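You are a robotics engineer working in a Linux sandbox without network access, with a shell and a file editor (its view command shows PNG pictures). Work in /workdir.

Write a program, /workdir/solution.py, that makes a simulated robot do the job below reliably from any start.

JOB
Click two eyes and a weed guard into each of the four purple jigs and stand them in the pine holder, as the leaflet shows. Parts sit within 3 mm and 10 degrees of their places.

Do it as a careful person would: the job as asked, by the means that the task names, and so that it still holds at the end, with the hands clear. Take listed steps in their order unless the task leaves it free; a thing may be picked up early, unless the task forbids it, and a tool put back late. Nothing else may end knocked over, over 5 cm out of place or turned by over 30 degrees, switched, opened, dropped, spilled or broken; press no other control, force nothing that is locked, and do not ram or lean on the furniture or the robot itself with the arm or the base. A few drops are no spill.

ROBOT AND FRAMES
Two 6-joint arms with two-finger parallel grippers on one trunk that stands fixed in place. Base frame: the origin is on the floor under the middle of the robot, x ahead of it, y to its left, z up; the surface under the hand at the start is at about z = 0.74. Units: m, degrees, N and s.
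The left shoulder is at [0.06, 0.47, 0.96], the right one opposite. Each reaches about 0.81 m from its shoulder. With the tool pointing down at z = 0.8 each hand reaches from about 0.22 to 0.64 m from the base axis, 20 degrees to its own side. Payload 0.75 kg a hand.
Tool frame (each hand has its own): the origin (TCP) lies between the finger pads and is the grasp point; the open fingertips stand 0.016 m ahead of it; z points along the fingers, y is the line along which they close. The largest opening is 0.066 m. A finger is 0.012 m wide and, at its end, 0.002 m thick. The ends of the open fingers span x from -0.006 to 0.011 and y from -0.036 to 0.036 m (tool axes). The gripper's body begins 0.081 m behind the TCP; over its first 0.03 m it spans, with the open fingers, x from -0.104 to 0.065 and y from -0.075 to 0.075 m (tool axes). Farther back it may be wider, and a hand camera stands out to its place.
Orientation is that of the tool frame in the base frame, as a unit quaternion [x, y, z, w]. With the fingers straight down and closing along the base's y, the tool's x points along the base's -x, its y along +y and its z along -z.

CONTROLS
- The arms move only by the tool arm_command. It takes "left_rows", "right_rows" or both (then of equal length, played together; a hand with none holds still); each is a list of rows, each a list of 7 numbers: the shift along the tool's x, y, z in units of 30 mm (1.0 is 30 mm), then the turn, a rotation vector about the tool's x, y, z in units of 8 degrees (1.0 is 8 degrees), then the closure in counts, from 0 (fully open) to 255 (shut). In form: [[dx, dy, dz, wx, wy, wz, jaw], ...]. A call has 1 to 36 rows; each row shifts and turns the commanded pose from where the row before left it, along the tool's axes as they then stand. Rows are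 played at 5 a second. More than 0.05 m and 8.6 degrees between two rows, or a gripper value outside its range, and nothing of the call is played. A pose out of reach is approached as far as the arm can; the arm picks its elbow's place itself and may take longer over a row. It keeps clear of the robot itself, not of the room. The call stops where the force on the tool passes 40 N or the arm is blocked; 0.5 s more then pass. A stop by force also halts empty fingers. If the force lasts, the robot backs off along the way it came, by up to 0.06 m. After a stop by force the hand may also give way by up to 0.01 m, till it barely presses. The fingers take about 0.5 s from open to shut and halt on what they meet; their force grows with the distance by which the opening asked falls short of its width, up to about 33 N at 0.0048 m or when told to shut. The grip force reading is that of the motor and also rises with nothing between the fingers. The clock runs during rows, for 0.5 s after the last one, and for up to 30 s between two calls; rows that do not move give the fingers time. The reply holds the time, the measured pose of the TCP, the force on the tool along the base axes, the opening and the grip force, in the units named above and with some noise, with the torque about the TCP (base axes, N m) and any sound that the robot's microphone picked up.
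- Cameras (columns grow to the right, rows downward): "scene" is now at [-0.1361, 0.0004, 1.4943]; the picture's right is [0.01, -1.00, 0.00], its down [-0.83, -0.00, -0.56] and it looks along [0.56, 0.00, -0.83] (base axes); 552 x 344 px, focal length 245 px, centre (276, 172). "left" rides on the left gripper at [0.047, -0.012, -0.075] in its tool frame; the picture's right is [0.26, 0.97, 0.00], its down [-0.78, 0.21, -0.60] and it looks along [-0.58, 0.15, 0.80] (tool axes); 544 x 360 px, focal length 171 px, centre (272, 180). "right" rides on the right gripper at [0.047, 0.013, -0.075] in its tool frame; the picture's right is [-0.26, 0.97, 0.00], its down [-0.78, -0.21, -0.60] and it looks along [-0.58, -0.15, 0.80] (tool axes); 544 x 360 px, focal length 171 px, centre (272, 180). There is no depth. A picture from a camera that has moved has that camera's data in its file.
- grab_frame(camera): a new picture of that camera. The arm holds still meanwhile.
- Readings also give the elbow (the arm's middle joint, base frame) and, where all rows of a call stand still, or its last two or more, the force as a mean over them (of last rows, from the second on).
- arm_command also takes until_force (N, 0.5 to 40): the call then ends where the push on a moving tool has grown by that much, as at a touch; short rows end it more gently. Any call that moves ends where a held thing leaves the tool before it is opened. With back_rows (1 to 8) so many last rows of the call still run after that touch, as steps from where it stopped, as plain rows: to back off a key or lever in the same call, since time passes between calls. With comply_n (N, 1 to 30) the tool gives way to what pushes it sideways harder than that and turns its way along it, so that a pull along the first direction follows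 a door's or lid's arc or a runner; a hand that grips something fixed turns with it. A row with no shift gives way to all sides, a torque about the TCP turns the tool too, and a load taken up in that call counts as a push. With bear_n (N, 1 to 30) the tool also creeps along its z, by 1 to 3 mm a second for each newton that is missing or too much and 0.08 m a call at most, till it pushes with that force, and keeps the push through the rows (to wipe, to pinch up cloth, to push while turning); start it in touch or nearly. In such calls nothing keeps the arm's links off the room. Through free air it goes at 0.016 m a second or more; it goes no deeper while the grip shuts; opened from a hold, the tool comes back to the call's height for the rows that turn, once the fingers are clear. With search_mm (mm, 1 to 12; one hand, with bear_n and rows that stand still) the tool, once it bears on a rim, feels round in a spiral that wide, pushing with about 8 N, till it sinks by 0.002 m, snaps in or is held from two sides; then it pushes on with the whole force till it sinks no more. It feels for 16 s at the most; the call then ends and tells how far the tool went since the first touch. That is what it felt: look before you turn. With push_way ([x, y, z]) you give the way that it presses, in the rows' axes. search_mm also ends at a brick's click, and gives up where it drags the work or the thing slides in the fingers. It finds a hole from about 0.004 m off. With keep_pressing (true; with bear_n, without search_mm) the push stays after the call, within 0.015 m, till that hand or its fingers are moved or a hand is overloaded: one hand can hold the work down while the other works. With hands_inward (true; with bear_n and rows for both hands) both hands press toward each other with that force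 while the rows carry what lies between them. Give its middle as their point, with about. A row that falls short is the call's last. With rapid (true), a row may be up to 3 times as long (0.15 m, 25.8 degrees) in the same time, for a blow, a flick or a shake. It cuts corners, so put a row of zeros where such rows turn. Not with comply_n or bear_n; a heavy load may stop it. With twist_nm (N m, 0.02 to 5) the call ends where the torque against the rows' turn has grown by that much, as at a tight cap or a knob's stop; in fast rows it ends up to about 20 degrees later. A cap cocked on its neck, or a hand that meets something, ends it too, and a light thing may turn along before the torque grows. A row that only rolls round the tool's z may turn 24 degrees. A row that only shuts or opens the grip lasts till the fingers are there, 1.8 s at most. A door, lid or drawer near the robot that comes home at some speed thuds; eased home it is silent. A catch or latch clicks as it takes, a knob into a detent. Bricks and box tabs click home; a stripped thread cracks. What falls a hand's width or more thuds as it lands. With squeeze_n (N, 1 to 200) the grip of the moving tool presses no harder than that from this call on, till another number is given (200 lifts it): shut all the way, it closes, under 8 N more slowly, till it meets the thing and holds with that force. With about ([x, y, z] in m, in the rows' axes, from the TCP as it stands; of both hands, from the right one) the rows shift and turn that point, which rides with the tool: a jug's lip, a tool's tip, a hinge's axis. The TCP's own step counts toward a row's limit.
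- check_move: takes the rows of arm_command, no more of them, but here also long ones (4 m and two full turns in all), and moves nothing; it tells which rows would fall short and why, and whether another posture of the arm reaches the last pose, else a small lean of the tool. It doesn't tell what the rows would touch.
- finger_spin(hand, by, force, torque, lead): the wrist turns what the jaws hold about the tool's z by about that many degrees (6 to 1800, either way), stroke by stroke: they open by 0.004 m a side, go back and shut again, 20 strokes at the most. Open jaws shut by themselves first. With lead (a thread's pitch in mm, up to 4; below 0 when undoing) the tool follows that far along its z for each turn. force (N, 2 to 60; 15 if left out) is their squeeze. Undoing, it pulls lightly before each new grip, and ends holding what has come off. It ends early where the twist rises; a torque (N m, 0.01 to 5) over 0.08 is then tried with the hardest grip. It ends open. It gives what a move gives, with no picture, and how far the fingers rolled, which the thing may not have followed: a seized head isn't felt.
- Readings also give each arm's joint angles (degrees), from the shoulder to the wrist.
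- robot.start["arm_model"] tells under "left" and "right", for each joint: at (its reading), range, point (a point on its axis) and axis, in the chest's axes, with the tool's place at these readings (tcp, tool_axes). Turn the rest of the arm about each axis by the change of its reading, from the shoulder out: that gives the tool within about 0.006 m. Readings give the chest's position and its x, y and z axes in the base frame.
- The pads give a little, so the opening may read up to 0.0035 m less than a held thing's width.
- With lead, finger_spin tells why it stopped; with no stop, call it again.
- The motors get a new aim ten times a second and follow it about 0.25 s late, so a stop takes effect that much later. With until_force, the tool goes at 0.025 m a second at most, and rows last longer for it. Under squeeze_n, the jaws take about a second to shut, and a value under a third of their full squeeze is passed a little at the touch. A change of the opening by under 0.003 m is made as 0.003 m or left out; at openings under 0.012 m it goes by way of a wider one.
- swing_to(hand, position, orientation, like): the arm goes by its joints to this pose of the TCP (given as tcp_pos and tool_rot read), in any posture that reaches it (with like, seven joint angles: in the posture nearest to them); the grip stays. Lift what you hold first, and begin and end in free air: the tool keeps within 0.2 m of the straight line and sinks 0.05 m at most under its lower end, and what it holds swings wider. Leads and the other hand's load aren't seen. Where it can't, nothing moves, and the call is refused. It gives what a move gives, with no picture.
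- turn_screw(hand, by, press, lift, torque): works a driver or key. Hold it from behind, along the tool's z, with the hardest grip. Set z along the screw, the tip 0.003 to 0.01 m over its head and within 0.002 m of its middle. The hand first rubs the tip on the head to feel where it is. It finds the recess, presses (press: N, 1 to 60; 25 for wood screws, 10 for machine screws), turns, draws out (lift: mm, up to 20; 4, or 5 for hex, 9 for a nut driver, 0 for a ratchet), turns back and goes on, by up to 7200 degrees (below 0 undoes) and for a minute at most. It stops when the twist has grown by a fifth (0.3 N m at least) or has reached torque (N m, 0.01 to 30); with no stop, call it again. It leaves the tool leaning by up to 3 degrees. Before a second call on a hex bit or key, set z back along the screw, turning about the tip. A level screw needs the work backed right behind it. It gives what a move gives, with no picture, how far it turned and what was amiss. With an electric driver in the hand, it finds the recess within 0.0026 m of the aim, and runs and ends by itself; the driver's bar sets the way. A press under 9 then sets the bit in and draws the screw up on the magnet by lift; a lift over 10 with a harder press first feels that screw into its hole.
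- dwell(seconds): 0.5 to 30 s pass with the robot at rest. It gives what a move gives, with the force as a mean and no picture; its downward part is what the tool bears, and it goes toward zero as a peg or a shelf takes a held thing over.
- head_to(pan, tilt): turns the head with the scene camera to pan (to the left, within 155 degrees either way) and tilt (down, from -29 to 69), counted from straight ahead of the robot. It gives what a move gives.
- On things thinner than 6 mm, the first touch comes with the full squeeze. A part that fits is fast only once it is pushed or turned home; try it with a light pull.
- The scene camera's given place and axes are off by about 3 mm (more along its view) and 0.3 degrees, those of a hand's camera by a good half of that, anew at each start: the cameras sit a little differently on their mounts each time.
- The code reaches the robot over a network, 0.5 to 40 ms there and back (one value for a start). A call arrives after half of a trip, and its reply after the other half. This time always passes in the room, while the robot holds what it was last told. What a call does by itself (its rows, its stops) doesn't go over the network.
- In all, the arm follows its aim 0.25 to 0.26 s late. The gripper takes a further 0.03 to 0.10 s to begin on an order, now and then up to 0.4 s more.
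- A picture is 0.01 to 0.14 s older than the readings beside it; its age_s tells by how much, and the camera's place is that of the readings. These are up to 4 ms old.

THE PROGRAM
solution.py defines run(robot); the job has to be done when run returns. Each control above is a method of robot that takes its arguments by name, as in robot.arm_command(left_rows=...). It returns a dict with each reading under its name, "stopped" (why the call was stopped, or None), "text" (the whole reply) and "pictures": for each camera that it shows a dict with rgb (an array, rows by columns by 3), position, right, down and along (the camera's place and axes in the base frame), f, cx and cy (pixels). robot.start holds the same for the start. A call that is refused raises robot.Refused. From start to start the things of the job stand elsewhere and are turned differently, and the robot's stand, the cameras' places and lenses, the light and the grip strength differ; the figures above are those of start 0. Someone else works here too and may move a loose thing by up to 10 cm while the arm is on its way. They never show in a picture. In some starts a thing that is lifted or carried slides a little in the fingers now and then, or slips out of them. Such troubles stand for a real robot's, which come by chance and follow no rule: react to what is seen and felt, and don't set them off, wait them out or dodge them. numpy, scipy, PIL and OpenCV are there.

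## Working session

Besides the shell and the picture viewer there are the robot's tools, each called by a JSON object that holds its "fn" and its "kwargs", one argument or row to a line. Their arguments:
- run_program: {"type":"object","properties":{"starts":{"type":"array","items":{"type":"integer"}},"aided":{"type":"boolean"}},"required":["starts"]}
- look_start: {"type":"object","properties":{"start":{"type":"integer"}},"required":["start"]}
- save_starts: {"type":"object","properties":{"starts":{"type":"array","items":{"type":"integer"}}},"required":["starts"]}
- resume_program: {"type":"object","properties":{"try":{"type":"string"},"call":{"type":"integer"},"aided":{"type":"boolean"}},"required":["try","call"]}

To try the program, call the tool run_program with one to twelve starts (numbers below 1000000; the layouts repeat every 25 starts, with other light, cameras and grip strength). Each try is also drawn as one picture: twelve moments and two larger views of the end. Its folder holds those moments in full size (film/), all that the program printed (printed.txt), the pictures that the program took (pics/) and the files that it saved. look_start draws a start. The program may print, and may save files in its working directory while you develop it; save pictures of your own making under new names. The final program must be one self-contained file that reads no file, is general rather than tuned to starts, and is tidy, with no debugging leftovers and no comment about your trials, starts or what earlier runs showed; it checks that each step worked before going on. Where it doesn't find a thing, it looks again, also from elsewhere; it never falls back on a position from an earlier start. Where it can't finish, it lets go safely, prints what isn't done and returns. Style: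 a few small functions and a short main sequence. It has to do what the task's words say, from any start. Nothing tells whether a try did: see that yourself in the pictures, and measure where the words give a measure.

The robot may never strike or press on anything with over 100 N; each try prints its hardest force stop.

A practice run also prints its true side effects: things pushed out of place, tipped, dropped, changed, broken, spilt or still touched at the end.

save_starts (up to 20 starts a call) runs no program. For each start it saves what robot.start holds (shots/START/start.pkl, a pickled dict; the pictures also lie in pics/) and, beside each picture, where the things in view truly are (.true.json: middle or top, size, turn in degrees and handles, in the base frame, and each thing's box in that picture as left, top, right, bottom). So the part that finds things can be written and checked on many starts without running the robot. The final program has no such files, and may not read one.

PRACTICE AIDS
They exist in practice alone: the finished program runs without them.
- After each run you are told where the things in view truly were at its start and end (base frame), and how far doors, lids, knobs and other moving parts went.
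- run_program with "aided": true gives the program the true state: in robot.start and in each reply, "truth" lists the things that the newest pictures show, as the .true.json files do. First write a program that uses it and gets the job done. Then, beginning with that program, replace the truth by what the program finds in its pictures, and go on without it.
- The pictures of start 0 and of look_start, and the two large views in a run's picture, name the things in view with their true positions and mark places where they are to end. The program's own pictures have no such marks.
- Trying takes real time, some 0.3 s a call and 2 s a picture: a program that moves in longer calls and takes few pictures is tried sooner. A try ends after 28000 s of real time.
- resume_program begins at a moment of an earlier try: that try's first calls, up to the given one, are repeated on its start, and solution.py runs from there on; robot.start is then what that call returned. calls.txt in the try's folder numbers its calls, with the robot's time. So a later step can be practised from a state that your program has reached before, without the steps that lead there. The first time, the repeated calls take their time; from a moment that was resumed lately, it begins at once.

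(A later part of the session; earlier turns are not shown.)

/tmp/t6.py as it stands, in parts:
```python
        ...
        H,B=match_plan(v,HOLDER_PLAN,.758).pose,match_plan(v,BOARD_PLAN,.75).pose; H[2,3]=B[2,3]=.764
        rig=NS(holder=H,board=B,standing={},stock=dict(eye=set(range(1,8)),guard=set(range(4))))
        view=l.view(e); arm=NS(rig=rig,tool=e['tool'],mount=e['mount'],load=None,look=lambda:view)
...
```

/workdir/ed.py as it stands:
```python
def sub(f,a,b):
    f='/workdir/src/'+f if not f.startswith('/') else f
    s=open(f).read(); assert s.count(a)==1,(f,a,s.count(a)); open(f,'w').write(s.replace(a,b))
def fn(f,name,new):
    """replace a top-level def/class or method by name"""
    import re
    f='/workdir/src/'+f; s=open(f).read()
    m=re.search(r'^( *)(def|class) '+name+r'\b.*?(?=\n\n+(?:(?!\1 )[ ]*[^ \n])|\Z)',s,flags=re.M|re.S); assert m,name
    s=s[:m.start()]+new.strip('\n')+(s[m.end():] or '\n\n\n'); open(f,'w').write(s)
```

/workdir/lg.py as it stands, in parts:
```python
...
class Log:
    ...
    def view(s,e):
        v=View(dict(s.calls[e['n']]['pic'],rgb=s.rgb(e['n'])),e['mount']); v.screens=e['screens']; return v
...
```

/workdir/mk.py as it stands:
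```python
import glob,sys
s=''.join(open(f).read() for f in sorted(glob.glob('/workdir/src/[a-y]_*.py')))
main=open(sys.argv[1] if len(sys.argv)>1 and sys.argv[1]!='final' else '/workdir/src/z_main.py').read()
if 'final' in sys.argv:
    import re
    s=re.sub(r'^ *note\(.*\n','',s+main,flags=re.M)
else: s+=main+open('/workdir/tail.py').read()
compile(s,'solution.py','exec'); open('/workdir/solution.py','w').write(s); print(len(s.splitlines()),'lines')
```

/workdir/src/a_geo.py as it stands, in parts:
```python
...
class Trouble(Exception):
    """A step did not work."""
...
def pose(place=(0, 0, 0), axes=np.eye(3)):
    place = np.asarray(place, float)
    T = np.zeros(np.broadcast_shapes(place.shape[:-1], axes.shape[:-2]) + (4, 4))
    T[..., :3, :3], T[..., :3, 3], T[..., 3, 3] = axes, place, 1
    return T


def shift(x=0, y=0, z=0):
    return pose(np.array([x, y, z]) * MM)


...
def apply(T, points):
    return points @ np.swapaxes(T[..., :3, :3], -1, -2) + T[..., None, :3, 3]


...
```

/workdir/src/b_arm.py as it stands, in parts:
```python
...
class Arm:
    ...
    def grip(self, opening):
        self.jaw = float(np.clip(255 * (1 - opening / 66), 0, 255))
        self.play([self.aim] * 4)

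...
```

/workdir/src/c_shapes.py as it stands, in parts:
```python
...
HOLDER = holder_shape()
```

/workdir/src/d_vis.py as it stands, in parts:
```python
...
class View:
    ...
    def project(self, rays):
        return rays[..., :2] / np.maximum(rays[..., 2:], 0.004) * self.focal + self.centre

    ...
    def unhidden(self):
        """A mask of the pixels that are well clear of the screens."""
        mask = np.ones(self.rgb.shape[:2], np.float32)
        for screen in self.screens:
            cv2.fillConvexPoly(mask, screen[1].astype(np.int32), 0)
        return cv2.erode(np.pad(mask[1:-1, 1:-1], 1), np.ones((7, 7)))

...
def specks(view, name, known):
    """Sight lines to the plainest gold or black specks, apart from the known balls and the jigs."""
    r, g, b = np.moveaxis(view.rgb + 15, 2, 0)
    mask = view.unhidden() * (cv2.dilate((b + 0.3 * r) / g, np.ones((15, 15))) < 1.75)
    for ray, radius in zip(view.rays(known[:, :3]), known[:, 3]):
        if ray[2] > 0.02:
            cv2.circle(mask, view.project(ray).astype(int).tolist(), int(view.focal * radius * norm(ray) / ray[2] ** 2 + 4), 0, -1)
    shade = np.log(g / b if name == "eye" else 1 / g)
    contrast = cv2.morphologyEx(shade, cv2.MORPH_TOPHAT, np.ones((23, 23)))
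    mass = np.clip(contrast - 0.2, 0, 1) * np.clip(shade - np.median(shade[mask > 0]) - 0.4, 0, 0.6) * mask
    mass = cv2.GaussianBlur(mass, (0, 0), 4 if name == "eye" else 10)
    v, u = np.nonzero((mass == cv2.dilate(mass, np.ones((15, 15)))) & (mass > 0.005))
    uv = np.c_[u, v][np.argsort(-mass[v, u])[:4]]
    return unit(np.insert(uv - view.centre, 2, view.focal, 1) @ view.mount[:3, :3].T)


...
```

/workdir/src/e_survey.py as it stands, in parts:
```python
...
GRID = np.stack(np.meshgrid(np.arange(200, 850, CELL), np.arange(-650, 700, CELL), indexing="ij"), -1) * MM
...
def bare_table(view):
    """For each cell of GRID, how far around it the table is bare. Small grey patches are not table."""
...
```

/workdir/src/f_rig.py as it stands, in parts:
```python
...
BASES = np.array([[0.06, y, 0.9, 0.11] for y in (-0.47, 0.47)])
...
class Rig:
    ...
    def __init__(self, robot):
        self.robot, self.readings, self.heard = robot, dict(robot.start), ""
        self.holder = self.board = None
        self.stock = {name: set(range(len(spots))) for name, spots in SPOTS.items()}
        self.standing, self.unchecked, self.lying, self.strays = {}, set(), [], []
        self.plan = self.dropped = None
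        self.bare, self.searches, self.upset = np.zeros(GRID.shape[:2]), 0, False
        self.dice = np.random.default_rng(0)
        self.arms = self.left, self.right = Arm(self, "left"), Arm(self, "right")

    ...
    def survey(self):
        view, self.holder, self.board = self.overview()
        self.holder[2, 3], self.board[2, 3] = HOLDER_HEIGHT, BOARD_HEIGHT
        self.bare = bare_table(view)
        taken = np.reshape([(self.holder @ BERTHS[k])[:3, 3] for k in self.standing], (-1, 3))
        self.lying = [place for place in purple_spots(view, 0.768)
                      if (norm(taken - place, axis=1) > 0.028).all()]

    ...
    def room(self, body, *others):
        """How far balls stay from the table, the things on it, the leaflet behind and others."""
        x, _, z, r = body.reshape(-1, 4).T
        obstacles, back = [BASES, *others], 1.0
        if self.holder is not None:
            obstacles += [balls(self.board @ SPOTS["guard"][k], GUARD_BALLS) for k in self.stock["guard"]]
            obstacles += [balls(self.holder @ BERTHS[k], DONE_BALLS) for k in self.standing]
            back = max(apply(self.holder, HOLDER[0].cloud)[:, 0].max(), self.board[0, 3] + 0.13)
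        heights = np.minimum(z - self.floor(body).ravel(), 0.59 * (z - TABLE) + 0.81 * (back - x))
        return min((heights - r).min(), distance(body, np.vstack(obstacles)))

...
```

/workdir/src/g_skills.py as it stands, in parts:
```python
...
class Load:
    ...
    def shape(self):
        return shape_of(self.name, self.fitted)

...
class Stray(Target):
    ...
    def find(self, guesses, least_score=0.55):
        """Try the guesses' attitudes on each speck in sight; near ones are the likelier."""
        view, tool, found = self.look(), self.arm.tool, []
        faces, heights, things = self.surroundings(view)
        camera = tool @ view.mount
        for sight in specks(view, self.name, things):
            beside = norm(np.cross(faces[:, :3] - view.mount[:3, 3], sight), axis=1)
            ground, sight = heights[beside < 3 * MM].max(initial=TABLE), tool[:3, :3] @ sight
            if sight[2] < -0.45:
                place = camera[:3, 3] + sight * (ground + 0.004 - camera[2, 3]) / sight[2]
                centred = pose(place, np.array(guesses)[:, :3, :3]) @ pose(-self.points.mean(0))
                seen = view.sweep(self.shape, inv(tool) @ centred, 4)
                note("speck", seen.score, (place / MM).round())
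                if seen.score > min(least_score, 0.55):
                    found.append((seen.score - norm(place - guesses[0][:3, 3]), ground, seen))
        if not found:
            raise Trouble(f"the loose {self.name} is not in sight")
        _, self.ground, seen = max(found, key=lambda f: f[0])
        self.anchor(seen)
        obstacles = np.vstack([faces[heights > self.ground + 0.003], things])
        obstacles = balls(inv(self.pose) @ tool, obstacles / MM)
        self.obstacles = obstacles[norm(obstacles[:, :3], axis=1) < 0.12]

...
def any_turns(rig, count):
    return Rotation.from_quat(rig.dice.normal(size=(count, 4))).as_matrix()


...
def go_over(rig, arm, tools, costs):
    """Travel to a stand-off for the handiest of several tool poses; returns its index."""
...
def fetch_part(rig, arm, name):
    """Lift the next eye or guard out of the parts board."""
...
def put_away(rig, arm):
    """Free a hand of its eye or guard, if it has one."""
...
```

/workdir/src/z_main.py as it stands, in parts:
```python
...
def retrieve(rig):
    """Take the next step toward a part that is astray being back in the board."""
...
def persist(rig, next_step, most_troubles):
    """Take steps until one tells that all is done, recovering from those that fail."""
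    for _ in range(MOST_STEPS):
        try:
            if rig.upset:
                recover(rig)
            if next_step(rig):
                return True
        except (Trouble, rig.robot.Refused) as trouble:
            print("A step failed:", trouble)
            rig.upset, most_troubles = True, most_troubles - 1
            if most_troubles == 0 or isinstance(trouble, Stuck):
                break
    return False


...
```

View /workdir/pics/a.png

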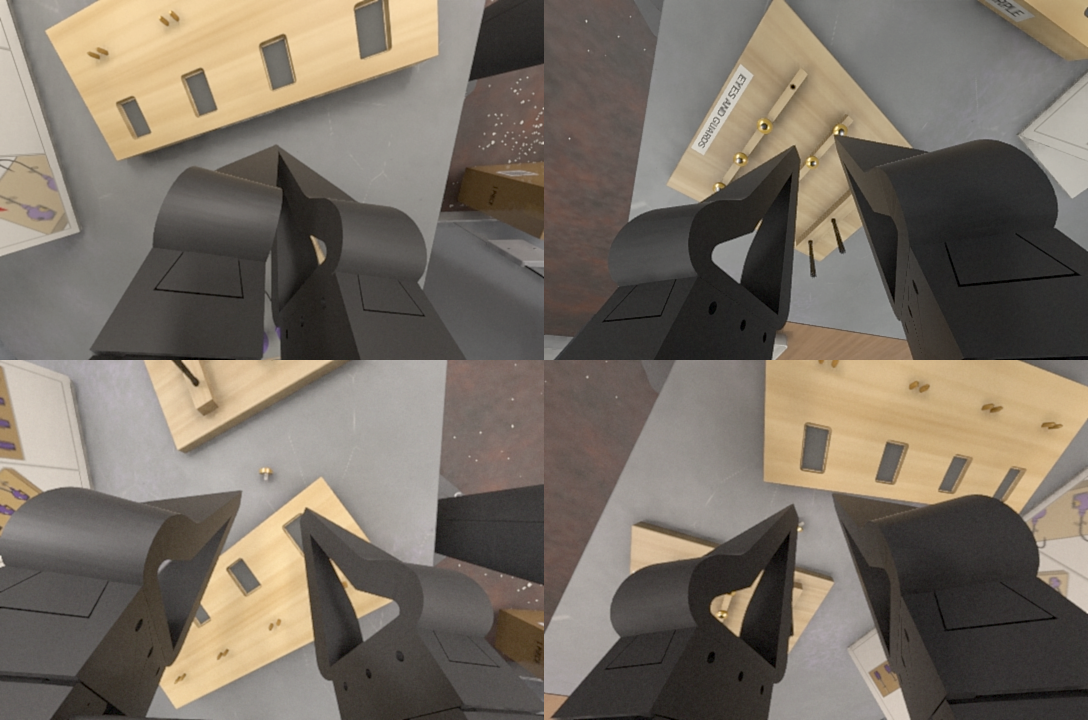

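```bash
cd /workdir; python - <<'E'
from ed import *
sub('d_vis.py','np.clip(contrast - 0.2, 0, 1) * np.clip(shade - np.median(shade[mask > 0]) - 0.4, 0, 0.6)','np.clip(contrast - 0.15, 0, 1) * np.clip(shade - np.percentile(shade[mask > 0], 30) - 0.3, 0, 0.6)')
sub('d_vis.py','mass > 0.005','mass > 0.002')
E
python /tmp/t6.py | cut -c1-90 | grep -v 'tilt 17'
cat > /tmp/drop2.py <<'E'
# fast fault injection: carry a part to the middle, drop it, retrieve it; several times
import sys
m=open('/workdir/src/z_main.py').read()
m+='''

KINDS=%r
def _drop(rig,name):
    arm=rig.right; fetch_part(rig,arm,name)
    d=np.random.default_rng(int(abs(rig.robot.start['left_tcp_pos'][0])*1e4)+_ST['n'])
    place=np.array([rig.holder[0,3]+d.uniform(-.05,.04),d.uniform(-.08,.05),d.uniform(.93,1.0)])
    tools=pose(place,any_turns(rig,20000)); go_over(rig,arm,tools@shift(z=70),3*np.abs(tools[:,2,2]+.3))
    load=arm.load; arm.load=None; arm.grip(35); arm.grip(0); arm.load=load
    print('DROP',name,_ST['n']); raise Trouble('injected drop')
_todo=list(KINDS)
def advance(rig):
    if rig.holder is None: rig.survey()
    if rig.strays: retrieve(rig)
    elif rig.right.load or rig.left.load: put_away(rig,rig.right); put_away(rig,rig.left)
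    elif _todo and _ST['n']<450: print('stock',{k:len(v) for k,v in rig.stock.items()},_ST['n']); _drop(rig,_todo.pop(0))
    else: print('stock',{k:len(v) for k,v in rig.stock.items()},_ST['n']); return True
    return _ST['n']>700
'''%(sys.argv[1:],)
m=m.replace('print("A step failed:", trouble)','pass')
open('/tmp/main_drop.py','w').write(m)
E
python /tmp/drop2.py eye guard eye; python mk.py /tmp/main_drop.py
```

```text
105 166  the loose eye is not in sight [([0.546, -0.028, 0.745], 180)]
106 50  [478.  14. 745.] tilt 53 [0.477, 0.013, 0.744] 49 1.2s
106 98  the loose eye is not in sight []
106 106  the loose eye is not in sight []
108 86  [ 437. -373.  746.] tilt 88 [0.434, -0.365, 0.746] 90 0.9s
109 51  the loose eye is not in sight []
109 89  the loose eye is not in sight []
109 128  the loose eye is not in sight [([0.414, 0.029, 0.764], 49)]
112 61  [432. -84. 747.] tilt 97 [0.43, -0.091, 0.746] 90 1.0s
112 120  the loose eye is not in sight [([0.43, -0.091, 0.746], 90)]
112 182  the loose eye is not in sight [([0.435, -0.092, 0.746], 90)]
113 96  [ 427. -471.  747.] tilt 93 [0.422, -0.477, 0.746] 90 0.8s
113 117  [ 429. -474.  747.] tilt 95 [0.422, -0.477, 0.746] 90 0.8s
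115 52  [514.  15. 747.] tilt 95 [0.514, 0.02, 0.747] 108 1.1s
115 67  the loose eye is not in sight []
115 73  the loose eye is not in sight []
117 87  the loose eye is not in sight []
1780 lines
```

```bash
cd /workdir; cat > /tmp/t7.py <<'E'
import sys; sys.path.insert(0,'/workdir')
from lg import *
l=Log('031_start112'); e=[e for e in l.looks if e['n']==120][0]; v=l.view(e)
r,g,b=np.moveaxis(v.rgb+15,2,0)
S=np.s_[104:122,257:275]
print((100*np.log(g/b))[S].astype(int)[::2]); print(((b+.3*r)/g)[S].max(), v.unhidden()[S].min())
for s in specks(v,'eye',np.zeros((0,4))): print(v.project(s@v.mount[:3,:3]))
E
python /tmp/t7.py
```

```text
[[ 2  2  2  2  2  2  2  2  2  2  2  2  2  1  1  2  2  2]
 [ 2  3  3  4  5  6  7  8  9 10  8  7  5  3  2  1  1  1]
 [ 3  6 12 18 22 20 19 24 32 31 25 25 25 19 10  5  3  2]
 [ 5 12 25 39 40 31 26 33 41 34 27 31 46 50 34 17  7  3]
 [ 5 10 20 34 38 32 28 30 31 27 24 30 43 44 35 21 11  5]
 [ 3  4  6  9 12 14 13 11 11 12 13 16 19 17 13  8  5  3]
 [ 2  2  3  3  4  4  6  6  7  7  7  7  7  5  3  1  2  2]
 [ 2  2  2  3  2  2  4  4  5  6  6  5  4  2  2  2  2  3]
 [ 2  1  1  2  2  2  2  3  4  4  3  3  3  3  3  2  2  2]]
1.298599 1.0
[ 11. 118.]
[ 7. 74.]
[180. 318.]
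[277. 262.]
```

```bash
cd /workdir; python - <<'E'
from ed import *
sub('d_vis.py','np.argsort(-mass[v, u])[:4]','np.argsort(-mass[v, u])[:15]')
sub('d_vis.py','- 0.3, 0, 0.6)','- 0.2, 0, 0.6)')
sub('g_skills.py','''            if sight[2] < -0.45:
                place = camera[:3, 3] + sight * (ground + 0.004 - camera[2, 3]) / sight[2]
''','''            place = camera[:3, 3] + sight * (ground + 0.004 - camera[2, 3]) / sight[2]
            if sight[2] < -0.55 and place[0] < self.arm.rig.back + 0.02:
''')
sub('f_rig.py','''        obstacles, back = [BASES, *others], 1.0
''','''        obstacles = [BASES, *others]
''')
sub('f_rig.py','''            back = max(apply(self.holder, HOLDER[0].cloud)[:, 0].max(), self.board[0, 3] + 0.13)
''','')
sub('f_rig.py','0.81 * (back - x)','0.81 * (self.back - x)')
sub('f_rig.py','''        self.bare = bare_table(view)
''','''        self.back = max(apply(self.holder, HOLDER[0].cloud)[:, 0].max(), self.board[0, 3] + 0.13)
        self.bare = bare_table(view)
''')
sub('f_rig.py','''        self.bare, self.searches, self.upset = np.zeros(GRID.shape[:2]), 0, False
''','''        self.bare, self.back, self.searches, self.upset = np.zeros(GRID.shape[:2]), 1.0, 0, False
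''')
E
sed -i 's/standing={},/standing={},back=max(apply(H,HOLDER[0].cloud)[:,0].max(),B[0,3]+.13),/' /tmp/t6.py; python /tmp/t6.py | cut -c1-90 | grep -v 'tilt 17.*180'; python mk.py /tmp/main_drop.py
```

```text
105 134  [551. -23. 745.] tilt 174 None None 1.3s
105 166  the loose eye is not in sight [([0.546, -0.028, 0.745], 180)]
106 50  [478.  14. 745.] tilt 53 [0.477, 0.013, 0.744] 49 1.2s
106 98  the loose eye is not in sight []
106 106  the loose eye is not in sight []
107 71  [415.  40. 745.] tilt 175 None None 1.5s
107 113  [413.  47. 745.] tilt 172 None None 2.3s
107 180  [416.  77. 745.] tilt 175 None None 1.6s
108 86  [ 437. -373.  746.] tilt 88 [0.434, -0.365, 0.746] 90 1.0s
109 51  the loose eye is not in sight []
109 89  the loose eye is not in sight []
109 128  the loose eye is not in sight [([0.414, 0.029, 0.764], 49)]
112 61  [432. -84. 747.] tilt 97 [0.43, -0.091, 0.746] 90 1.2s
112 120  [433. -86. 746.] tilt 89 [0.43, -0.091, 0.746] 90 1.6s
112 182  the loose eye is not in sight [([0.435, -0.092, 0.746], 90)]
113 96  [ 427. -471.  747.] tilt 93 [0.422, -0.477, 0.746] 90 0.9s
113 117  [ 429. -474.  747.] tilt 95 [0.422, -0.477, 0.746] 90 1.0s
115 52  [514.  15. 747.] tilt 95 [0.514, 0.02, 0.747] 108 1.4s
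115 67  the loose eye is not in sight []
115 73  the loose eye is not in sight []
117 87  the loose eye is not in sight []
1780 lines
```

{"fn": "run_program", "kwargs": {
  "starts": [105,106,107,108,109,112,113,115],
  "aided": true
}}

```text
start 105: the program ran to its end; ended at 713 s after 325 calls; force stops 0; side effects: none; picture: runs/032_start105/film.png
truly, at the start (base frame, m): pine jig holder middle [0.582, 0.08, 0.756], turned -169.0 degrees; musky jig middle [0.534, 0.373, 0.764], turned -67.0 degrees; musky jig middle [0.576, 0.384, 0.764], turned -72.0 degrees; musky jig middle [0.621, 0.407, 0.764], turned -65.0 degrees; musky jig middle [0.663, 0.417, 0.764], turned -70.0 degrees; stem eye middle [0.482, -0.135, 0.763], turned -75.0 degrees; stem eye middle [0.492, -0.173, 0.763], turned -75.0 degrees; stem eye middle [0.503, -0.212, 0.763], turned -75.0 degrees; jig board middle [0.59, 0.396, 0.747], turned -69.0 degrees; eye and guard board middle [0.56, -0.175, 0.752], turned -75.0 degrees
truly, at the end (base frame, m): pine jig holder middle [0.582, 0.08, 0.756], turned -169.0 degrees; musky jig middle [0.534, 0.373, 0.764], turned -67.0 degrees; musky jig middle [0.576, 0.384, 0.764], turned -72.0 degrees; musky jig middle [0.621, 0.407, 0.764], turned -65.0 degrees; musky jig middle [0.663, 0.417, 0.764], turned -70.0 degrees; stem eye middle [0.574, 0.012, 0.746], turned -164.0 degrees; long weed guard middle [0.613, -0.138, 0.785], turned -75.0 degrees; stem eye middle [0.503, -0.212, 0.763], turned -75.0 degrees; stem eye middle [0.556, -0.197, 0.763], turned -75.0 degrees; long weed guard middle [0.624, -0.18, 0.785], turned -75.0 degrees; stem eye middle [0.514, -0.25, 0.763], turned -75.0 degrees; stem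 eye middle [0.567, -0.236, 0.763], turned -75.0 degrees; long weed guard middle [0.636, -0.223, 0.785], turned -75.0 degrees; jig board middle [0.59, 0.396, 0.747], turned -69.0 degrees; towel tray middle [0.585, -0.657, 0.751], turned -90.0 degrees; eye and guard board middle [0.56, -0.175, 0.752], turned -75.0 degrees
stock {'eye': 8, 'guard': 4} 5
DROP eye 29
X fetch_stray:right,eye 38 the loose eye is not in sight
X fetch_stray:right,eye 47 no posture reaches there
X fetch_stray:left,eye 54 the loose eye is not in sight
X fetch_stray:right,eye 64 no posture reaches there
X fetch_stray:right,eye 73 no posture reaches there
X fetch_stray:left,eye 80 the loose eye is not in sight
X fetch_stray:left,eye 89 no posture reaches there
X fetch_stray:left,eye 96 the loose eye is not in sight
X fetch_stray:right,eye 106 no posture reaches there
X fetch_stray:right,eye 115 no posture reaches there
X fetch_stray:left,eye 122 the loose eye is not in sight
X fetch_stray:right,eye 129 the loose eye is not in sight
X fetch_stray:right,eye 136 the loose eye is not in sight
X fetch_stray:left,eye 145 the loose eye is not in sight
A dropped eye cannot be picked up
stock {'eye': 7, 'guard': 4} 149
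DROP guard 172
X fetch_stray:right,guard 180 no posture reaches there
X fetch_stray:right,guard 189 there is no room for the fingers
X fetch_stray:right,guard 198 no posture reaches there
X fetch_stray:right,guard 207 no posture reaches there
X fetch_stray:right,guard 216 there is no room for the fingers
X fetch_stray:right,guard 225 there is no room for the fingers
X fetch_stray:right,guard 234 there is no room for the fingers
X fetch_stray:right,guard 243 there is no room for the fingers
X fetch_stray:right,guard 250 no posture reaches there
X fetch_stray:right,guard 263 the loose guard is not in sight
X fetch_stray:right,guard 267 no posture reaches there
X fetch_stray:right,guard 274 there is no room for the fingers
X fetch_stray:right,guard 286 the loose guard is not in sight
X fetch_stray:right,guard 322 the loose guard is not in sight
Not done: 4 jigs are not finished and in the holder; 0 of those in it are not checked.
calls 325

start 106: the program ran to its end; ended at 851 s after 532 calls; force stops 1, the hardest at 40 N; side effects: none; picture: runs/032_start106/film.png
truly, at the start (base frame, m): pine jig holder middle [0.611, 0.048, 0.756], turned 77.0 degrees; musky jig middle [0.473, 0.377, 0.764], turned -112.0 degrees; musky jig middle [0.51, 0.355, 0.764], turned -117.0 degrees; musky jig middle [0.558, 0.339, 0.764], turned -110.0 degrees; musky jig middle [0.595, 0.317, 0.764], turned -115.0 degrees; stem eye middle [0.466, -0.233, 0.763], turned -84.0 degrees; stem eye middle [0.471, -0.273, 0.763], turned -84.0 degrees; long weed guard middle [0.595, -0.258, 0.785], turned -84.0 degrees; stem eye middle [0.475, -0.313, 0.763], turned -84.0 degrees; long weed guard middle [0.599, -0.302, 0.785], turned -84.0 degrees; eye and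 guard board middle [0.537, -0.286, 0.752], turned -84.0 degrees; jig board middle [0.528, 0.353, 0.747], turned -114.0 degrees
truly, at the end (base frame, m): pine jig holder middle [0.611, 0.048, 0.756], turned 77.0 degrees; musky jig middle [0.473, 0.377, 0.764], turned -112.0 degrees; musky jig middle [0.51, 0.355, 0.764], turned -117.0 degrees; musky jig middle [0.558, 0.339, 0.764], turned -110.0 degrees; musky jig middle [0.595, 0.317, 0.764], turned -115.0 degrees; long weed guard middle [0.712, -0.067, 0.743], turned 140.0 degrees; stem eye middle [0.511, -0.237, 0.763], turned -81.0 degrees; long weed guard middle [0.577, -0.201, 0.785], turned -37.0 degrees; stem eye middle [0.532, -0.271, 0.763], turned -9.0 degrees; long weed guard middle [0.6, -0.239, 0.785], turned -37.0 degrees; stem eye middle [0.506, -0.334, 0.763], turned -59.0 degrees; stem eye middle [0.553, -0.306, 0.763], turned -59.0 degrees; long weed guard middle [0.617, -0.267, 0.785], turned -80.0 degrees; jig board middle [0.528, 0.353, 0.747], turned -114.0 degrees; eye and guard board middle [0.53, -0.249, 0.752], turned -59.0 degrees; towel tray middle [0.535, -0.707, 0.751], turned -90.0 degrees
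stock {'eye': 8, 'guard': 4} 5
DROP eye 25
X fetch_stray:right,eye 66 the loose eye is not in sight
stock {'eye': 8, 'guard': 4} 121
DROP guard 141
X fetch_stray:right,guard 173 the hand does not get to its mark
X fetch_stray:right,guard 212 the loose guard is not in sight
X fetch_stray:right,guard 238 the loose guard is not in sight
X fetch_stray:right,guard 264 the loose guard is not in sight
X fetch_stray:right,guard 284 the loose guard is not in sight
X fetch_stray:right,guard 319 the right arm was stopped: stopped in ro
X fetch_stray:right,guard 385 the grip on the guard failed
X fetch_stray:right,guard 433 the grip on the guard failed
X fetch_stray:right,guard 482 the grip on the guard failed
X fetch_stray:right,guard 490 there is no room for the fingers
X fetch_stray:left,guard 499 no posture reaches there
X fetch_stray:right,guard 510 no posture reaches there
X fetch_stray:right,guard 519 no posture reaches there
X fetch_stray:right,guard 528 there is no room for the fingers
A dropped guard cannot be picked up
stock {'eye': 8, 'guard': 3} 532
All four jigs stand in the holder with their eyes and guards.
calls 532

start 107: the program ran to its end; ended at 817 s after 495 calls; force stops 2, the hardest at 47 N; side effects: none; picture: runs/032_start107/film.png
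truly, at the start (base frame, m): pine jig holder middle [0.525, -0.017, 0.756], turned -167.0 degrees; musky jig middle [0.43, 0.292, 0.764], turned -99.0 degrees; musky jig middle [0.472, 0.28, 0.764], turned -104.0 degrees; musky jig middle [0.521, 0.275, 0.764], turned -97.0 degrees; musky jig middle [0.563, 0.262, 0.764], turned -102.0 degrees; stem eye middle [0.442, -0.216, 0.763], turned -83.0 degrees; stem eye middle [0.497, -0.209, 0.763], turned -83.0 degrees; long weed guard middle [0.566, -0.195, 0.785], turned -83.0 degrees; stem eye middle [0.447, -0.255, 0.763], turned -83.0 degrees; stem eye middle [0.502, -0.249, 0.763], turned -83.0 degrees; long weed guard middle [0.571, -0.238, 0.785], turned -83.0 degrees; stem eye middle [0.452, -0.295, 0.763], turned -83.0 degrees; stem eye middle [0.507, -0.288, 0.763], turned -83.0 degrees; long weed guard middle [0.576, -0.282, 0.785], turned -83.0 degrees; stem eye middle [0.457, -0.335, 0.763], turned -83.0 degrees; stem eye middle [0.511, -0.328, 0.763], turned -83.0 degrees
truly, at the end (base frame, m): pine jig holder middle [0.525, -0.017, 0.756], turned -167.0 degrees; musky jig middle [0.431, 0.292, 0.764], turned -99.0 degrees; musky jig middle [0.472, 0.279, 0.764], turned -104.0 degrees; musky jig middle [0.522, 0.275, 0.764], turned -97.0 degrees; musky jig middle [0.564, 0.261, 0.764], turned -102.0 degrees; long weed guard middle [0.555, -0.159, 0.785], turned -78.0 degrees; long weed guard middle [0.562, -0.2, 0.785], turned -66.0 degrees; stem eye middle [0.503, -0.254, 0.763], turned -75.0 degrees; long weed guard middle [0.573, -0.243, 0.785], turned -70.0 degrees; jig board middle [0.49, 0.281, 0.747], turned -101.0 degrees; towel tray middle [0.535, -0.707, 0.751], turned -90.0 degrees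; eye and guard board middle [0.498, -0.193, 0.752], turned -76.0 degrees
stock {'eye': 8, 'guard': 4} 5
DROP eye 22
X fetch_stray:right,eye 28 the loose eye is not in sight
X fetch_stray:right,eye 40 the loose eye is not in sight
X fetch_stray:right,eye 46 the loose eye is not in sight
X fetch_stray:right,eye 53 the loose eye is not in sight
X fetch_stray:right,eye 60 the loose eye is not in sight
X fetch_stray:right,eye 67 the loose eye is not in sight
X fetch_stray:right,eye 74 the loose eye is not in sight
X fetch_stray:right,eye 81 the loose eye is not in sight
X fetch_stray:right,eye 90 the loose eye is not in sight
X fetch_stray:right,eye 97 the loose eye is not in sight
X fetch_stray:right,eye 104 the loose eye is not in sight
X fetch_stray:right,eye 111 the loose eye is not in sight
X fetch_stray:right,eye 120 the loose eye is not in sight
X fetch_stray:right,eye 127 the loose eye is not in sight
A dropped eye cannot be picked up
stock {'eye': 7, 'guard': 4} 131
DROP guard 153
X fetch_stray:right,guard 161 no posture reaches there
X fetch_stray:right,guard 176 the loose guard is not in sight
X fetch_stray:right,guard 234 the grip on the guard failed
X fetch_stray:right,guard 263 the loose guard is not in sight
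X fetch_stray:right,guard 321 the loose guard is not in sight
X fetch_stray:right,guard 329 there is no room for the fingers
X fetch_stray:right,guard 361 the hand does not get to its mark
X fetch_stray:right,guard 369 there is no room for the fingers
X fetch_stray:right,guard 378 no posture reaches there
X fetch_stray:right,guard 387 there is no room for the fingers
X fetch_stray:left,guard 405 the loose guard is not in sight
X fetch_stray:left,guard 413 the loose guard is not in sight
X fetch_stray:left,guard 448 the left arm was stopped: stopped in row
X fetch_stray:left,guard 493 the left arm was stopped: stopped in row
Not done: 4 jigs are not finished and in the holder; 0 of those in it are not checked.
calls 495

start 108: the program ran to its end; ended at 702 s after 454 calls; force stops 0; side effects: none; picture: runs/032_start108/film.png
truly, at the start (base frame, m): pine jig holder middle [0.536, 0.112, 0.756], turned 78.0 degrees; musky jig middle [0.374, 0.438, 0.764], turned -99.0 degrees; musky jig middle [0.416, 0.425, 0.764], turned -104.0 degrees; musky jig middle [0.466, 0.42, 0.764], turned -97.0 degrees; musky jig middle [0.507, 0.407, 0.764], turned -102.0 degrees; stem eye middle [0.374, -0.122, 0.763], turned -87.0 degrees; stem eye middle [0.429, -0.12, 0.763], turned -87.0 degrees; long weed guard middle [0.498, -0.11, 0.785], turned -87.0 degrees; stem eye middle [0.376, -0.162, 0.763], turned -87.0 degrees; stem eye middle [0.431, -0.159, 0.763], turned -87.0 degrees; long weed guard middle [0.5, -0.154, 0.785], turned -87.0 degrees; stem eye middle [0.378, -0.202, 0.763], turned -87.0 degrees; stem eye middle [0.433, -0.199, 0.763], turned -87.0 degrees; long weed guard middle [0.503, -0.198, 0.785], turned -87.0 degrees; stem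 eye middle [0.38, -0.242, 0.763], turned -87.0 degrees; stem eye middle [0.435, -0.239, 0.763], turned -87.0 degrees
truly, at the end (base frame, m): pine jig holder middle [0.536, 0.112, 0.756], turned 78.0 degrees; musky jig middle [0.374, 0.438, 0.764], turned -99.0 degrees; musky jig middle [0.416, 0.425, 0.764], turned -104.0 degrees; musky jig middle [0.466, 0.42, 0.764], turned -97.0 degrees; musky jig middle [0.507, 0.407, 0.764], turned -102.0 degrees; long weed guard middle [0.529, -0.212, 0.785], turned -104.0 degrees; long weed guard middle [0.519, -0.258, 0.785], turned -103.0 degrees; long weed guard middle [0.508, -0.297, 0.785], turned -102.0 degrees; jig board middle [0.434, 0.427, 0.747], turned -101.0 degrees; towel tray middle [0.485, -0.607, 0.751], turned -90.0 degrees; eye and guard board middle [0.465, -0.22, 0.752], turned -103.0 degrees
stock {'eye': 8, 'guard': 4} 5
DROP eye 26
X fetch_stray:right,eye 45 the loose eye is not in sight
stock {'eye': 8, 'guard': 4} 164
DROP guard 182
stock {'eye': 8, 'guard': 4} 212
DROP eye 230
X fetch_stray:left,eye 236 the loose eye is not in sight
X fetch_stray:right,eye 243 the loose eye is not in sight
X fetch_stray:left,eye 250 the loose eye is not in sight
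stock {'eye': 8, 'guard': 4} 453
All four jigs stand in the holder with their eyes and guards.
calls 454

start 109: the program ran to its end; ended at 884 s after 429 calls; force stops 0; side effects: none; picture: runs/032_start109/film.png
truly, at the start (base frame, m): pine jig holder middle [0.519, 0.068, 0.756], turned 12.0 degrees; musky jig middle [0.483, 0.436, 0.764], turned -89.0 degrees; musky jig middle [0.527, 0.431, 0.764], turned -94.0 degrees; musky jig middle [0.576, 0.435, 0.764], turned -87.0 degrees; musky jig middle [0.62, 0.43, 0.764], turned -92.0 degrees; stem eye middle [0.443, -0.12, 0.763], turned -101.0 degrees; stem eye middle [0.497, -0.13, 0.763], turned -101.0 degrees; long weed guard middle [0.567, -0.138, 0.785], turned -101.0 degrees; stem eye middle [0.436, -0.159, 0.763], turned -101.0 degrees; stem eye middle [0.49, -0.17, 0.763], turned -101.0 degrees; long weed guard middle [0.559, -0.181, 0.785], turned -101.0 degrees; stem eye middle [0.428, -0.198, 0.763], turned -101.0 degrees; stem eye middle [0.482, -0.209, 0.763], turned -101.0 degrees; long weed guard middle [0.551, -0.224, 0.785], turned -101.0 degrees; stem eye middle [0.421, -0.238, 0.763], turned -101.0 degrees; stem eye middle [0.475, -0.248, 0.763], turned -101.0 degrees
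truly, at the end (base frame, m): pine jig holder middle [0.519, 0.068, 0.756], turned 12.0 degrees; musky jig middle [0.483, 0.436, 0.764], turned -89.0 degrees; musky jig middle [0.527, 0.431, 0.764], turned -94.0 degrees; musky jig middle [0.576, 0.435, 0.764], turned -87.0 degrees; musky jig middle [0.62, 0.43, 0.764], turned -92.0 degrees; stem eye middle [0.571, -0.051, 0.744], turned -104.0 degrees; stem eye middle [0.498, -0.129, 0.763], turned 150.0 degrees; long weed guard middle [0.56, -0.18, 0.785], turned -101.0 degrees; long weed guard middle [0.552, -0.223, 0.785], turned -101.0 degrees; long weed guard middle [0.543, -0.266, 0.785], turned -101.0 degrees; jig board middle [0.544, 0.436, 0.747], turned -91.0 degrees; towel tray middle [0.535, -0.657, 0.751], turned -90.0 degrees; eye and guard board middle [0.497, -0.19, 0.752], turned -101.0 degrees; jig leaflet middle [0.803, 0.176, 0.873], turned -92.0 degrees
stock {'eye': 8, 'guard': 4} 5
DROP eye 24
X fetch_stray:left,eye 30 the loose eye is not in sight
X fetch_stray:right,eye 39 no posture reaches there
X fetch_stray:left,eye 46 no posture reaches there
X fetch_stray:right,eye 55 no posture reaches there
X fetch_stray:right,eye 64 no posture reaches there
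X fetch_stray:right,eye 73 no posture reaches there
X fetch_stray:right,eye 82 no posture reaches there
X fetch_stray:left,eye 89 the loose eye is not in sight
X fetch_stray:right,eye 99 no posture reaches there
X fetch_stray:right,eye 108 no posture reaches there
X fetch_stray:left,eye 115 the loose eye is not in sight
X fetch_stray:right,eye 122 the loose eye is not in sight
X fetch_stray:right,eye 129 the loose eye is not in sight
X fetch_stray:right,eye 138 no posture reaches there
A dropped eye cannot be picked up
stock {'eye': 7, 'guard': 4} 142
DROP guard 158
stock {'eye': 7, 'guard': 4} 184
DROP eye 200
X fetch_stray:right,eye 208 no posture reaches there
X fetch_stray:right,eye 218 no posture reaches there
X fetch_stray:left,eye 225 no posture reaches there
X fetch_stray:right,eye 235 no posture reaches there
X fetch_stray:right,eye 245 the loose eye is not in sight
X fetch_stray:right,eye 254 no posture reaches there
X fetch_stray:right,eye 263 no posture reaches there
X fetch_stray:right,eye 375 the loose eye is not in sight
stock {'eye': 7, 'guard': 4} 428
All four jigs stand in the holder with their eyes and guards.
calls 429

start 112: the program ran to its end; ended at 894 s after 537 calls; force stops 2, the hardest at 40 N; side effects: none; picture: runs/032_start112/film.png
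truly, at the start (base frame, m): pine jig holder middle [0.467, 0.049, 0.756], turned 34.0 degrees; musky jig middle [0.431, 0.373, 0.764], turned -80.0 degrees; musky jig middle [0.474, 0.374, 0.764], turned -85.0 degrees; musky jig middle [0.523, 0.386, 0.764], turned -78.0 degrees; musky jig middle [0.566, 0.387, 0.764], turned -83.0 degrees; stem eye middle [0.367, -0.213, 0.763], turned -73.0 degrees; stem eye middle [0.419, -0.197, 0.763], turned -73.0 degrees; long weed guard middle [0.484, -0.171, 0.785], turned -73.0 degrees; stem eye middle [0.379, -0.252, 0.763], turned -73.0 degrees; stem eye middle [0.431, -0.235, 0.763], turned -73.0 degrees; long weed guard middle [0.497, -0.213, 0.785], turned -73.0 degrees; stem eye middle [0.391, -0.29, 0.763], turned -73.0 degrees; stem eye middle [0.443, -0.274, 0.763], turned -73.0 degrees; long weed guard middle [0.511, -0.255, 0.785], turned -73.0 degrees; stem eye middle [0.403, -0.328, 0.763], turned -73.0 degrees; stem eye middle [0.455, -0.312, 0.763], turned -73.0 degrees
truly, at the end (base frame, m): pine jig holder middle [0.467, 0.049, 0.756], turned 34.0 degrees; musky jig middle [0.431, 0.373, 0.764], turned -80.0 degrees; musky jig middle [0.474, 0.374, 0.764], turned -85.0 degrees; musky jig middle [0.523, 0.386, 0.764], turned -78.0 degrees; musky jig middle [0.566, 0.387, 0.764], turned -83.0 degrees; long weed guard middle [0.494, -0.159, 0.785], turned -136.0 degrees; long weed guard middle [0.514, -0.191, 0.785], turned -87.0 degrees; long weed guard middle [0.521, -0.243, 0.785], turned -73.0 degrees; long weed guard middle [0.534, -0.285, 0.785], turned -72.0 degrees; jig board middle [0.491, 0.382, 0.747], turned -82.0 degrees; eye and guard board middle [0.457, -0.24, 0.752], turned -72.0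 degrees; towel tray middle [0.485, -0.707, 0.751], turned -90.0 degrees
stock {'eye': 8, 'guard': 4} 5
DROP eye 27
X fetch_stray:right,eye 94 the right arm was stopped: stopped in ro
X fetch_stray:right,eye 132 the loose eye is not in sight
X fetch_stray:right,eye 141 the loose eye is not in sight
stock {'eye': 8, 'guard': 4} 197
DROP guard 222
X fetch_stray:right,guard 233 the right arm cannot reach that far
X fetch_stray:right,guard 262 the hand does not get to its mark
X fetch_stray:left,guard 268 no posture reaches there
X fetch_stray:right,guard 379 the right arm was stopped: stopped in ro
X put_away:right 421 the hand does not get to its mark
X put_away:right 430 a thing is not where it was expected
X put_away:right 456 the hand does not get to its mark
X put_away:right 464 a thing is not where it was expected
X put_away:right 472 a thing is not where it was expected
X put_away:right 482 a thing is not where it was expected
X put_away:right 490 a thing is not where it was expected
stock {'eye': 8, 'guard': 4} 535
All four jigs stand in the holder with their eyes and guards.
calls 537

start 113: the program ran to its end; ended at 229 s after 100 calls; force stops 0; side effects: none; picture: runs/032_start113/film.png
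truly, at the start (base frame, m): pine jig holder middle [0.52, 0.021, 0.756], turned 150.0 degrees; musky jig middle [0.476, 0.337, 0.764], turned -79.0 degrees; musky jig middle [0.519, 0.338, 0.764], turned -84.0 degrees; musky jig middle [0.568, 0.351, 0.764], turned -77.0 degrees; musky jig middle [0.611, 0.352, 0.764], turned -82.0 degrees; stem eye middle [0.421, -0.202, 0.763], turned -83.0 degrees; stem eye middle [0.475, -0.196, 0.763], turned -83.0 degrees; long weed guard middle [0.544, -0.182, 0.785], turned -83.0 degrees; stem eye middle [0.426, -0.242, 0.763], turned -83.0 degrees; stem eye middle [0.48, -0.236, 0.763], turned -83.0 degrees; long weed guard middle [0.549, -0.225, 0.785], turned -83.0 degrees; stem eye middle [0.43, -0.282, 0.763], turned -83.0 degrees; stem eye middle [0.485, -0.275, 0.763], turned -83.0 degrees; long weed guard middle [0.555, -0.269, 0.785], turned -83.0 degrees; stem eye middle [0.435, -0.321, 0.763], turned -83.0 degrees; stem eye middle [0.489, -0.315, 0.763], turned -83.0 degrees
truly, at the end (base frame, m): pine jig holder middle [0.52, 0.021, 0.756], turned 150.0 degrees; musky jig middle [0.476, 0.337, 0.764], turned -79.0 degrees; musky jig middle [0.519, 0.338, 0.764], turned -84.0 degrees; musky jig middle [0.568, 0.351, 0.764], turned -77.0 degrees; musky jig middle [0.611, 0.352, 0.764], turned -82.0 degrees; stem eye middle [0.363, 0.353, 0.746], turned -84.0 degrees; long weed guard middle [0.544, -0.181, 0.785], turned -83.0 degrees; long weed guard middle [0.549, -0.225, 0.785], turned -83.0 degrees; long weed guard middle [0.554, -0.269, 0.785], turned -84.0 degrees; stem eye middle [0.489, -0.314, 0.763], turned -84.0 degrees; long weed guard middle [0.559, -0.312, 0.785], turned -84.0 degrees;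 jig board middle [0.536, 0.347, 0.747], turned -81.0 degrees; eye and guard board middle [0.492, -0.254, 0.752], turned -84.0 degrees; towel tray middle [0.535, -0.707, 0.751], turned -90.0 degrees; jig leaflet middle [0.83, 0.028, 0.873], turned -87.0 degrees
stock {'eye': 8, 'guard': 4} 5
DROP eye 24
X fetch_stray:right,eye 30 the loose eye is not in sight
X fetch_stray:right,eye 37 the loose eye is not in sight
X fetch_stray:right,eye 44 the loose eye is not in sight
X fetch_stray:right,eye 51 the loose eye is not in sight
X fetch_stray:right,eye 58 the loose eye is not in sight
X fetch_stray:left,eye 65 the loose eye is not in sight
X fetch_stray:right,eye 72 the loose eye is not in sight
X fetch_stray:left,eye 79 the loose eye is not in sight
X fetch_stray:right,eye 86 the loose eye is not in sight
X fetch_stray:right,eye 93 the loose eye is not in sight
X fetch_stray:left,eye 100 index -1 is out of bounds for axis 0 wit
.py", line 3914, in _ureduce
    r = func(a, **kwargs)
    result = _quantile(arr,
                       quantiles=q,
    ...<2 lines>...
                       out=out,
                       weights=wgt)
    slices_having_nans = np.isnan(arr[-1, ...])
                                  ~~~^^^^^^^^^
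IndexError: index -1 is out of bounds for axis 0 with size 0

calls 100

start 115: the program ran to its end; ended at 1024 s after 613 calls; force stops 0; side effects: none; picture: runs/032_start115/film.png
truly, at the start (base frame, m): pine jig holder middle [0.581, 0.031, 0.756], turned -99.0 degrees; musky jig middle [0.471, 0.338, 0.764], turned -101.0 degrees; musky jig middle [0.512, 0.324, 0.764], turned -106.0 degrees; musky jig middle [0.561, 0.317, 0.764], turned -99.0 degrees; musky jig middle [0.603, 0.303, 0.764], turned -104.0 degrees; stem eye middle [0.463, -0.193, 0.763], turned -94.0 degrees; stem eye middle [0.517, -0.197, 0.763], turned -94.0 degrees; long weed guard middle [0.588, -0.195, 0.785], turned -94.0 degrees; stem eye middle [0.46, -0.233, 0.763], turned -94.0 degrees; stem eye middle [0.515, -0.237, 0.763], turned -94.0 degrees; long weed guard middle [0.585, -0.239, 0.785], turned -94.0 degrees; stem eye middle [0.458, -0.273, 0.763], turned -94.0 degrees; stem eye middle [0.512, -0.277, 0.763], turned -94.0 degrees; long weed guard middle [0.582, -0.283, 0.785], turned -94.0 degrees; stem eye middle [0.455, -0.313, 0.763], turned -94.0 degrees; long weed guard middle [0.579, -0.327, 0.785], turned -94.0 degrees
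truly, at the end (base frame, m): pine jig holder middle [0.581, 0.031, 0.756], turned -99.0 degrees; musky jig middle [0.471, 0.338, 0.764], turned -101.0 degrees; musky jig middle [0.512, 0.324, 0.764], turned -106.0 degrees; musky jig middle [0.561, 0.317, 0.764], turned -99.0 degrees; musky jig middle [0.603, 0.303, 0.764], turned -104.0 degrees; stem eye middle [0.517, -0.197, 0.763], turned -94.0 degrees; long weed guard middle [0.459, -0.467, 0.743], turned -150.0 degrees; stem eye middle [0.46, -0.234, 0.763], turned -94.0 degrees; stem eye middle [0.515, -0.237, 0.763], turned -94.0 degrees; stem eye middle [0.457, -0.274, 0.763], turned -94.0 degrees; long weed guard middle [0.582, -0.283, 0.785], turned -94.0 degrees; stem eye middle [0.455, -0.313, 0.763], turned -94.0 degrees; long weed guard middle [0.579, -0.327, 0.785], turned -94.0 degrees; jig board middle [0.53, 0.325, 0.747], turned -103.0 degrees; towel tray middle [0.535, -0.707, 0.751], turned -90.0 degrees; eye and guard board middle [0.523, -0.258, 0.752], turned -94.0 degrees
stock {'eye': 8, 'guard': 4} 5
DROP eye 22
X fetch_stray:right,eye 28 the loose eye is not in sight
X fetch_stray:right,eye 35 the loose eye is not in sight
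X fetch_stray:right,eye 42 no posture reaches there
X fetch_stray:right,eye 49 the loose eye is not in sight
X fetch_stray:right,eye 56 the loose eye is not in sight
X fetch_stray:right,eye 63 no posture reaches there
X fetch_stray:right,eye 70 the loose eye is not in sight
X fetch_stray:left,eye 77 no posture reaches there
X fetch_stray:right,eye 84 the loose eye is not in sight
X fetch_stray:right,eye 91 the loose eye is not in sight
X fetch_stray:left,eye 98 the loose eye is not in sight
X fetch_stray:right,eye 105 the loose eye is not in sight
X fetch_stray:right,eye 112 the loose eye is not in sight
X fetch_stray:right,eye 119 the loose eye is not in sight
A dropped eye cannot be picked up
stock {'eye': 7, 'guard': 4} 123
DROP guard 149
X fetch_stray:left,guard 160 the left arm cannot reach that far
X fetch_stray:right,guard 226 the grip on the guard failed
X fetch_stray:right,guard 255 the hand does not get to its mark
X fetch_stray:right,guard 284 the right arm cannot reach that far
X fetch_stray:right,guard 313 the hand does not get to its mark
X fetch_stray:right,guard 355 the grip on the guard failed
X fetch_stray:right,guard 388 the grip on the guard failed
X fetch_stray:right,guard 417 the grip on the guard failed
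X fetch_stray:right,guard 458 the grip on the guard failed
X fetch_stray:right,guard 487 the grip on the guard failed
X fetch_stray:right,guard 527 the right arm cannot reach that far
X fetch_stray:right,guard 564 the hand does not get to its mark
X fetch_stray:right,guard 571 the loose guard is not in sight
X fetch_stray:right,guard 610 the hand does not get to its mark
Not done: 4 jigs are not finished and in the holder; 0 of those in it are not checked.
calls 613
```

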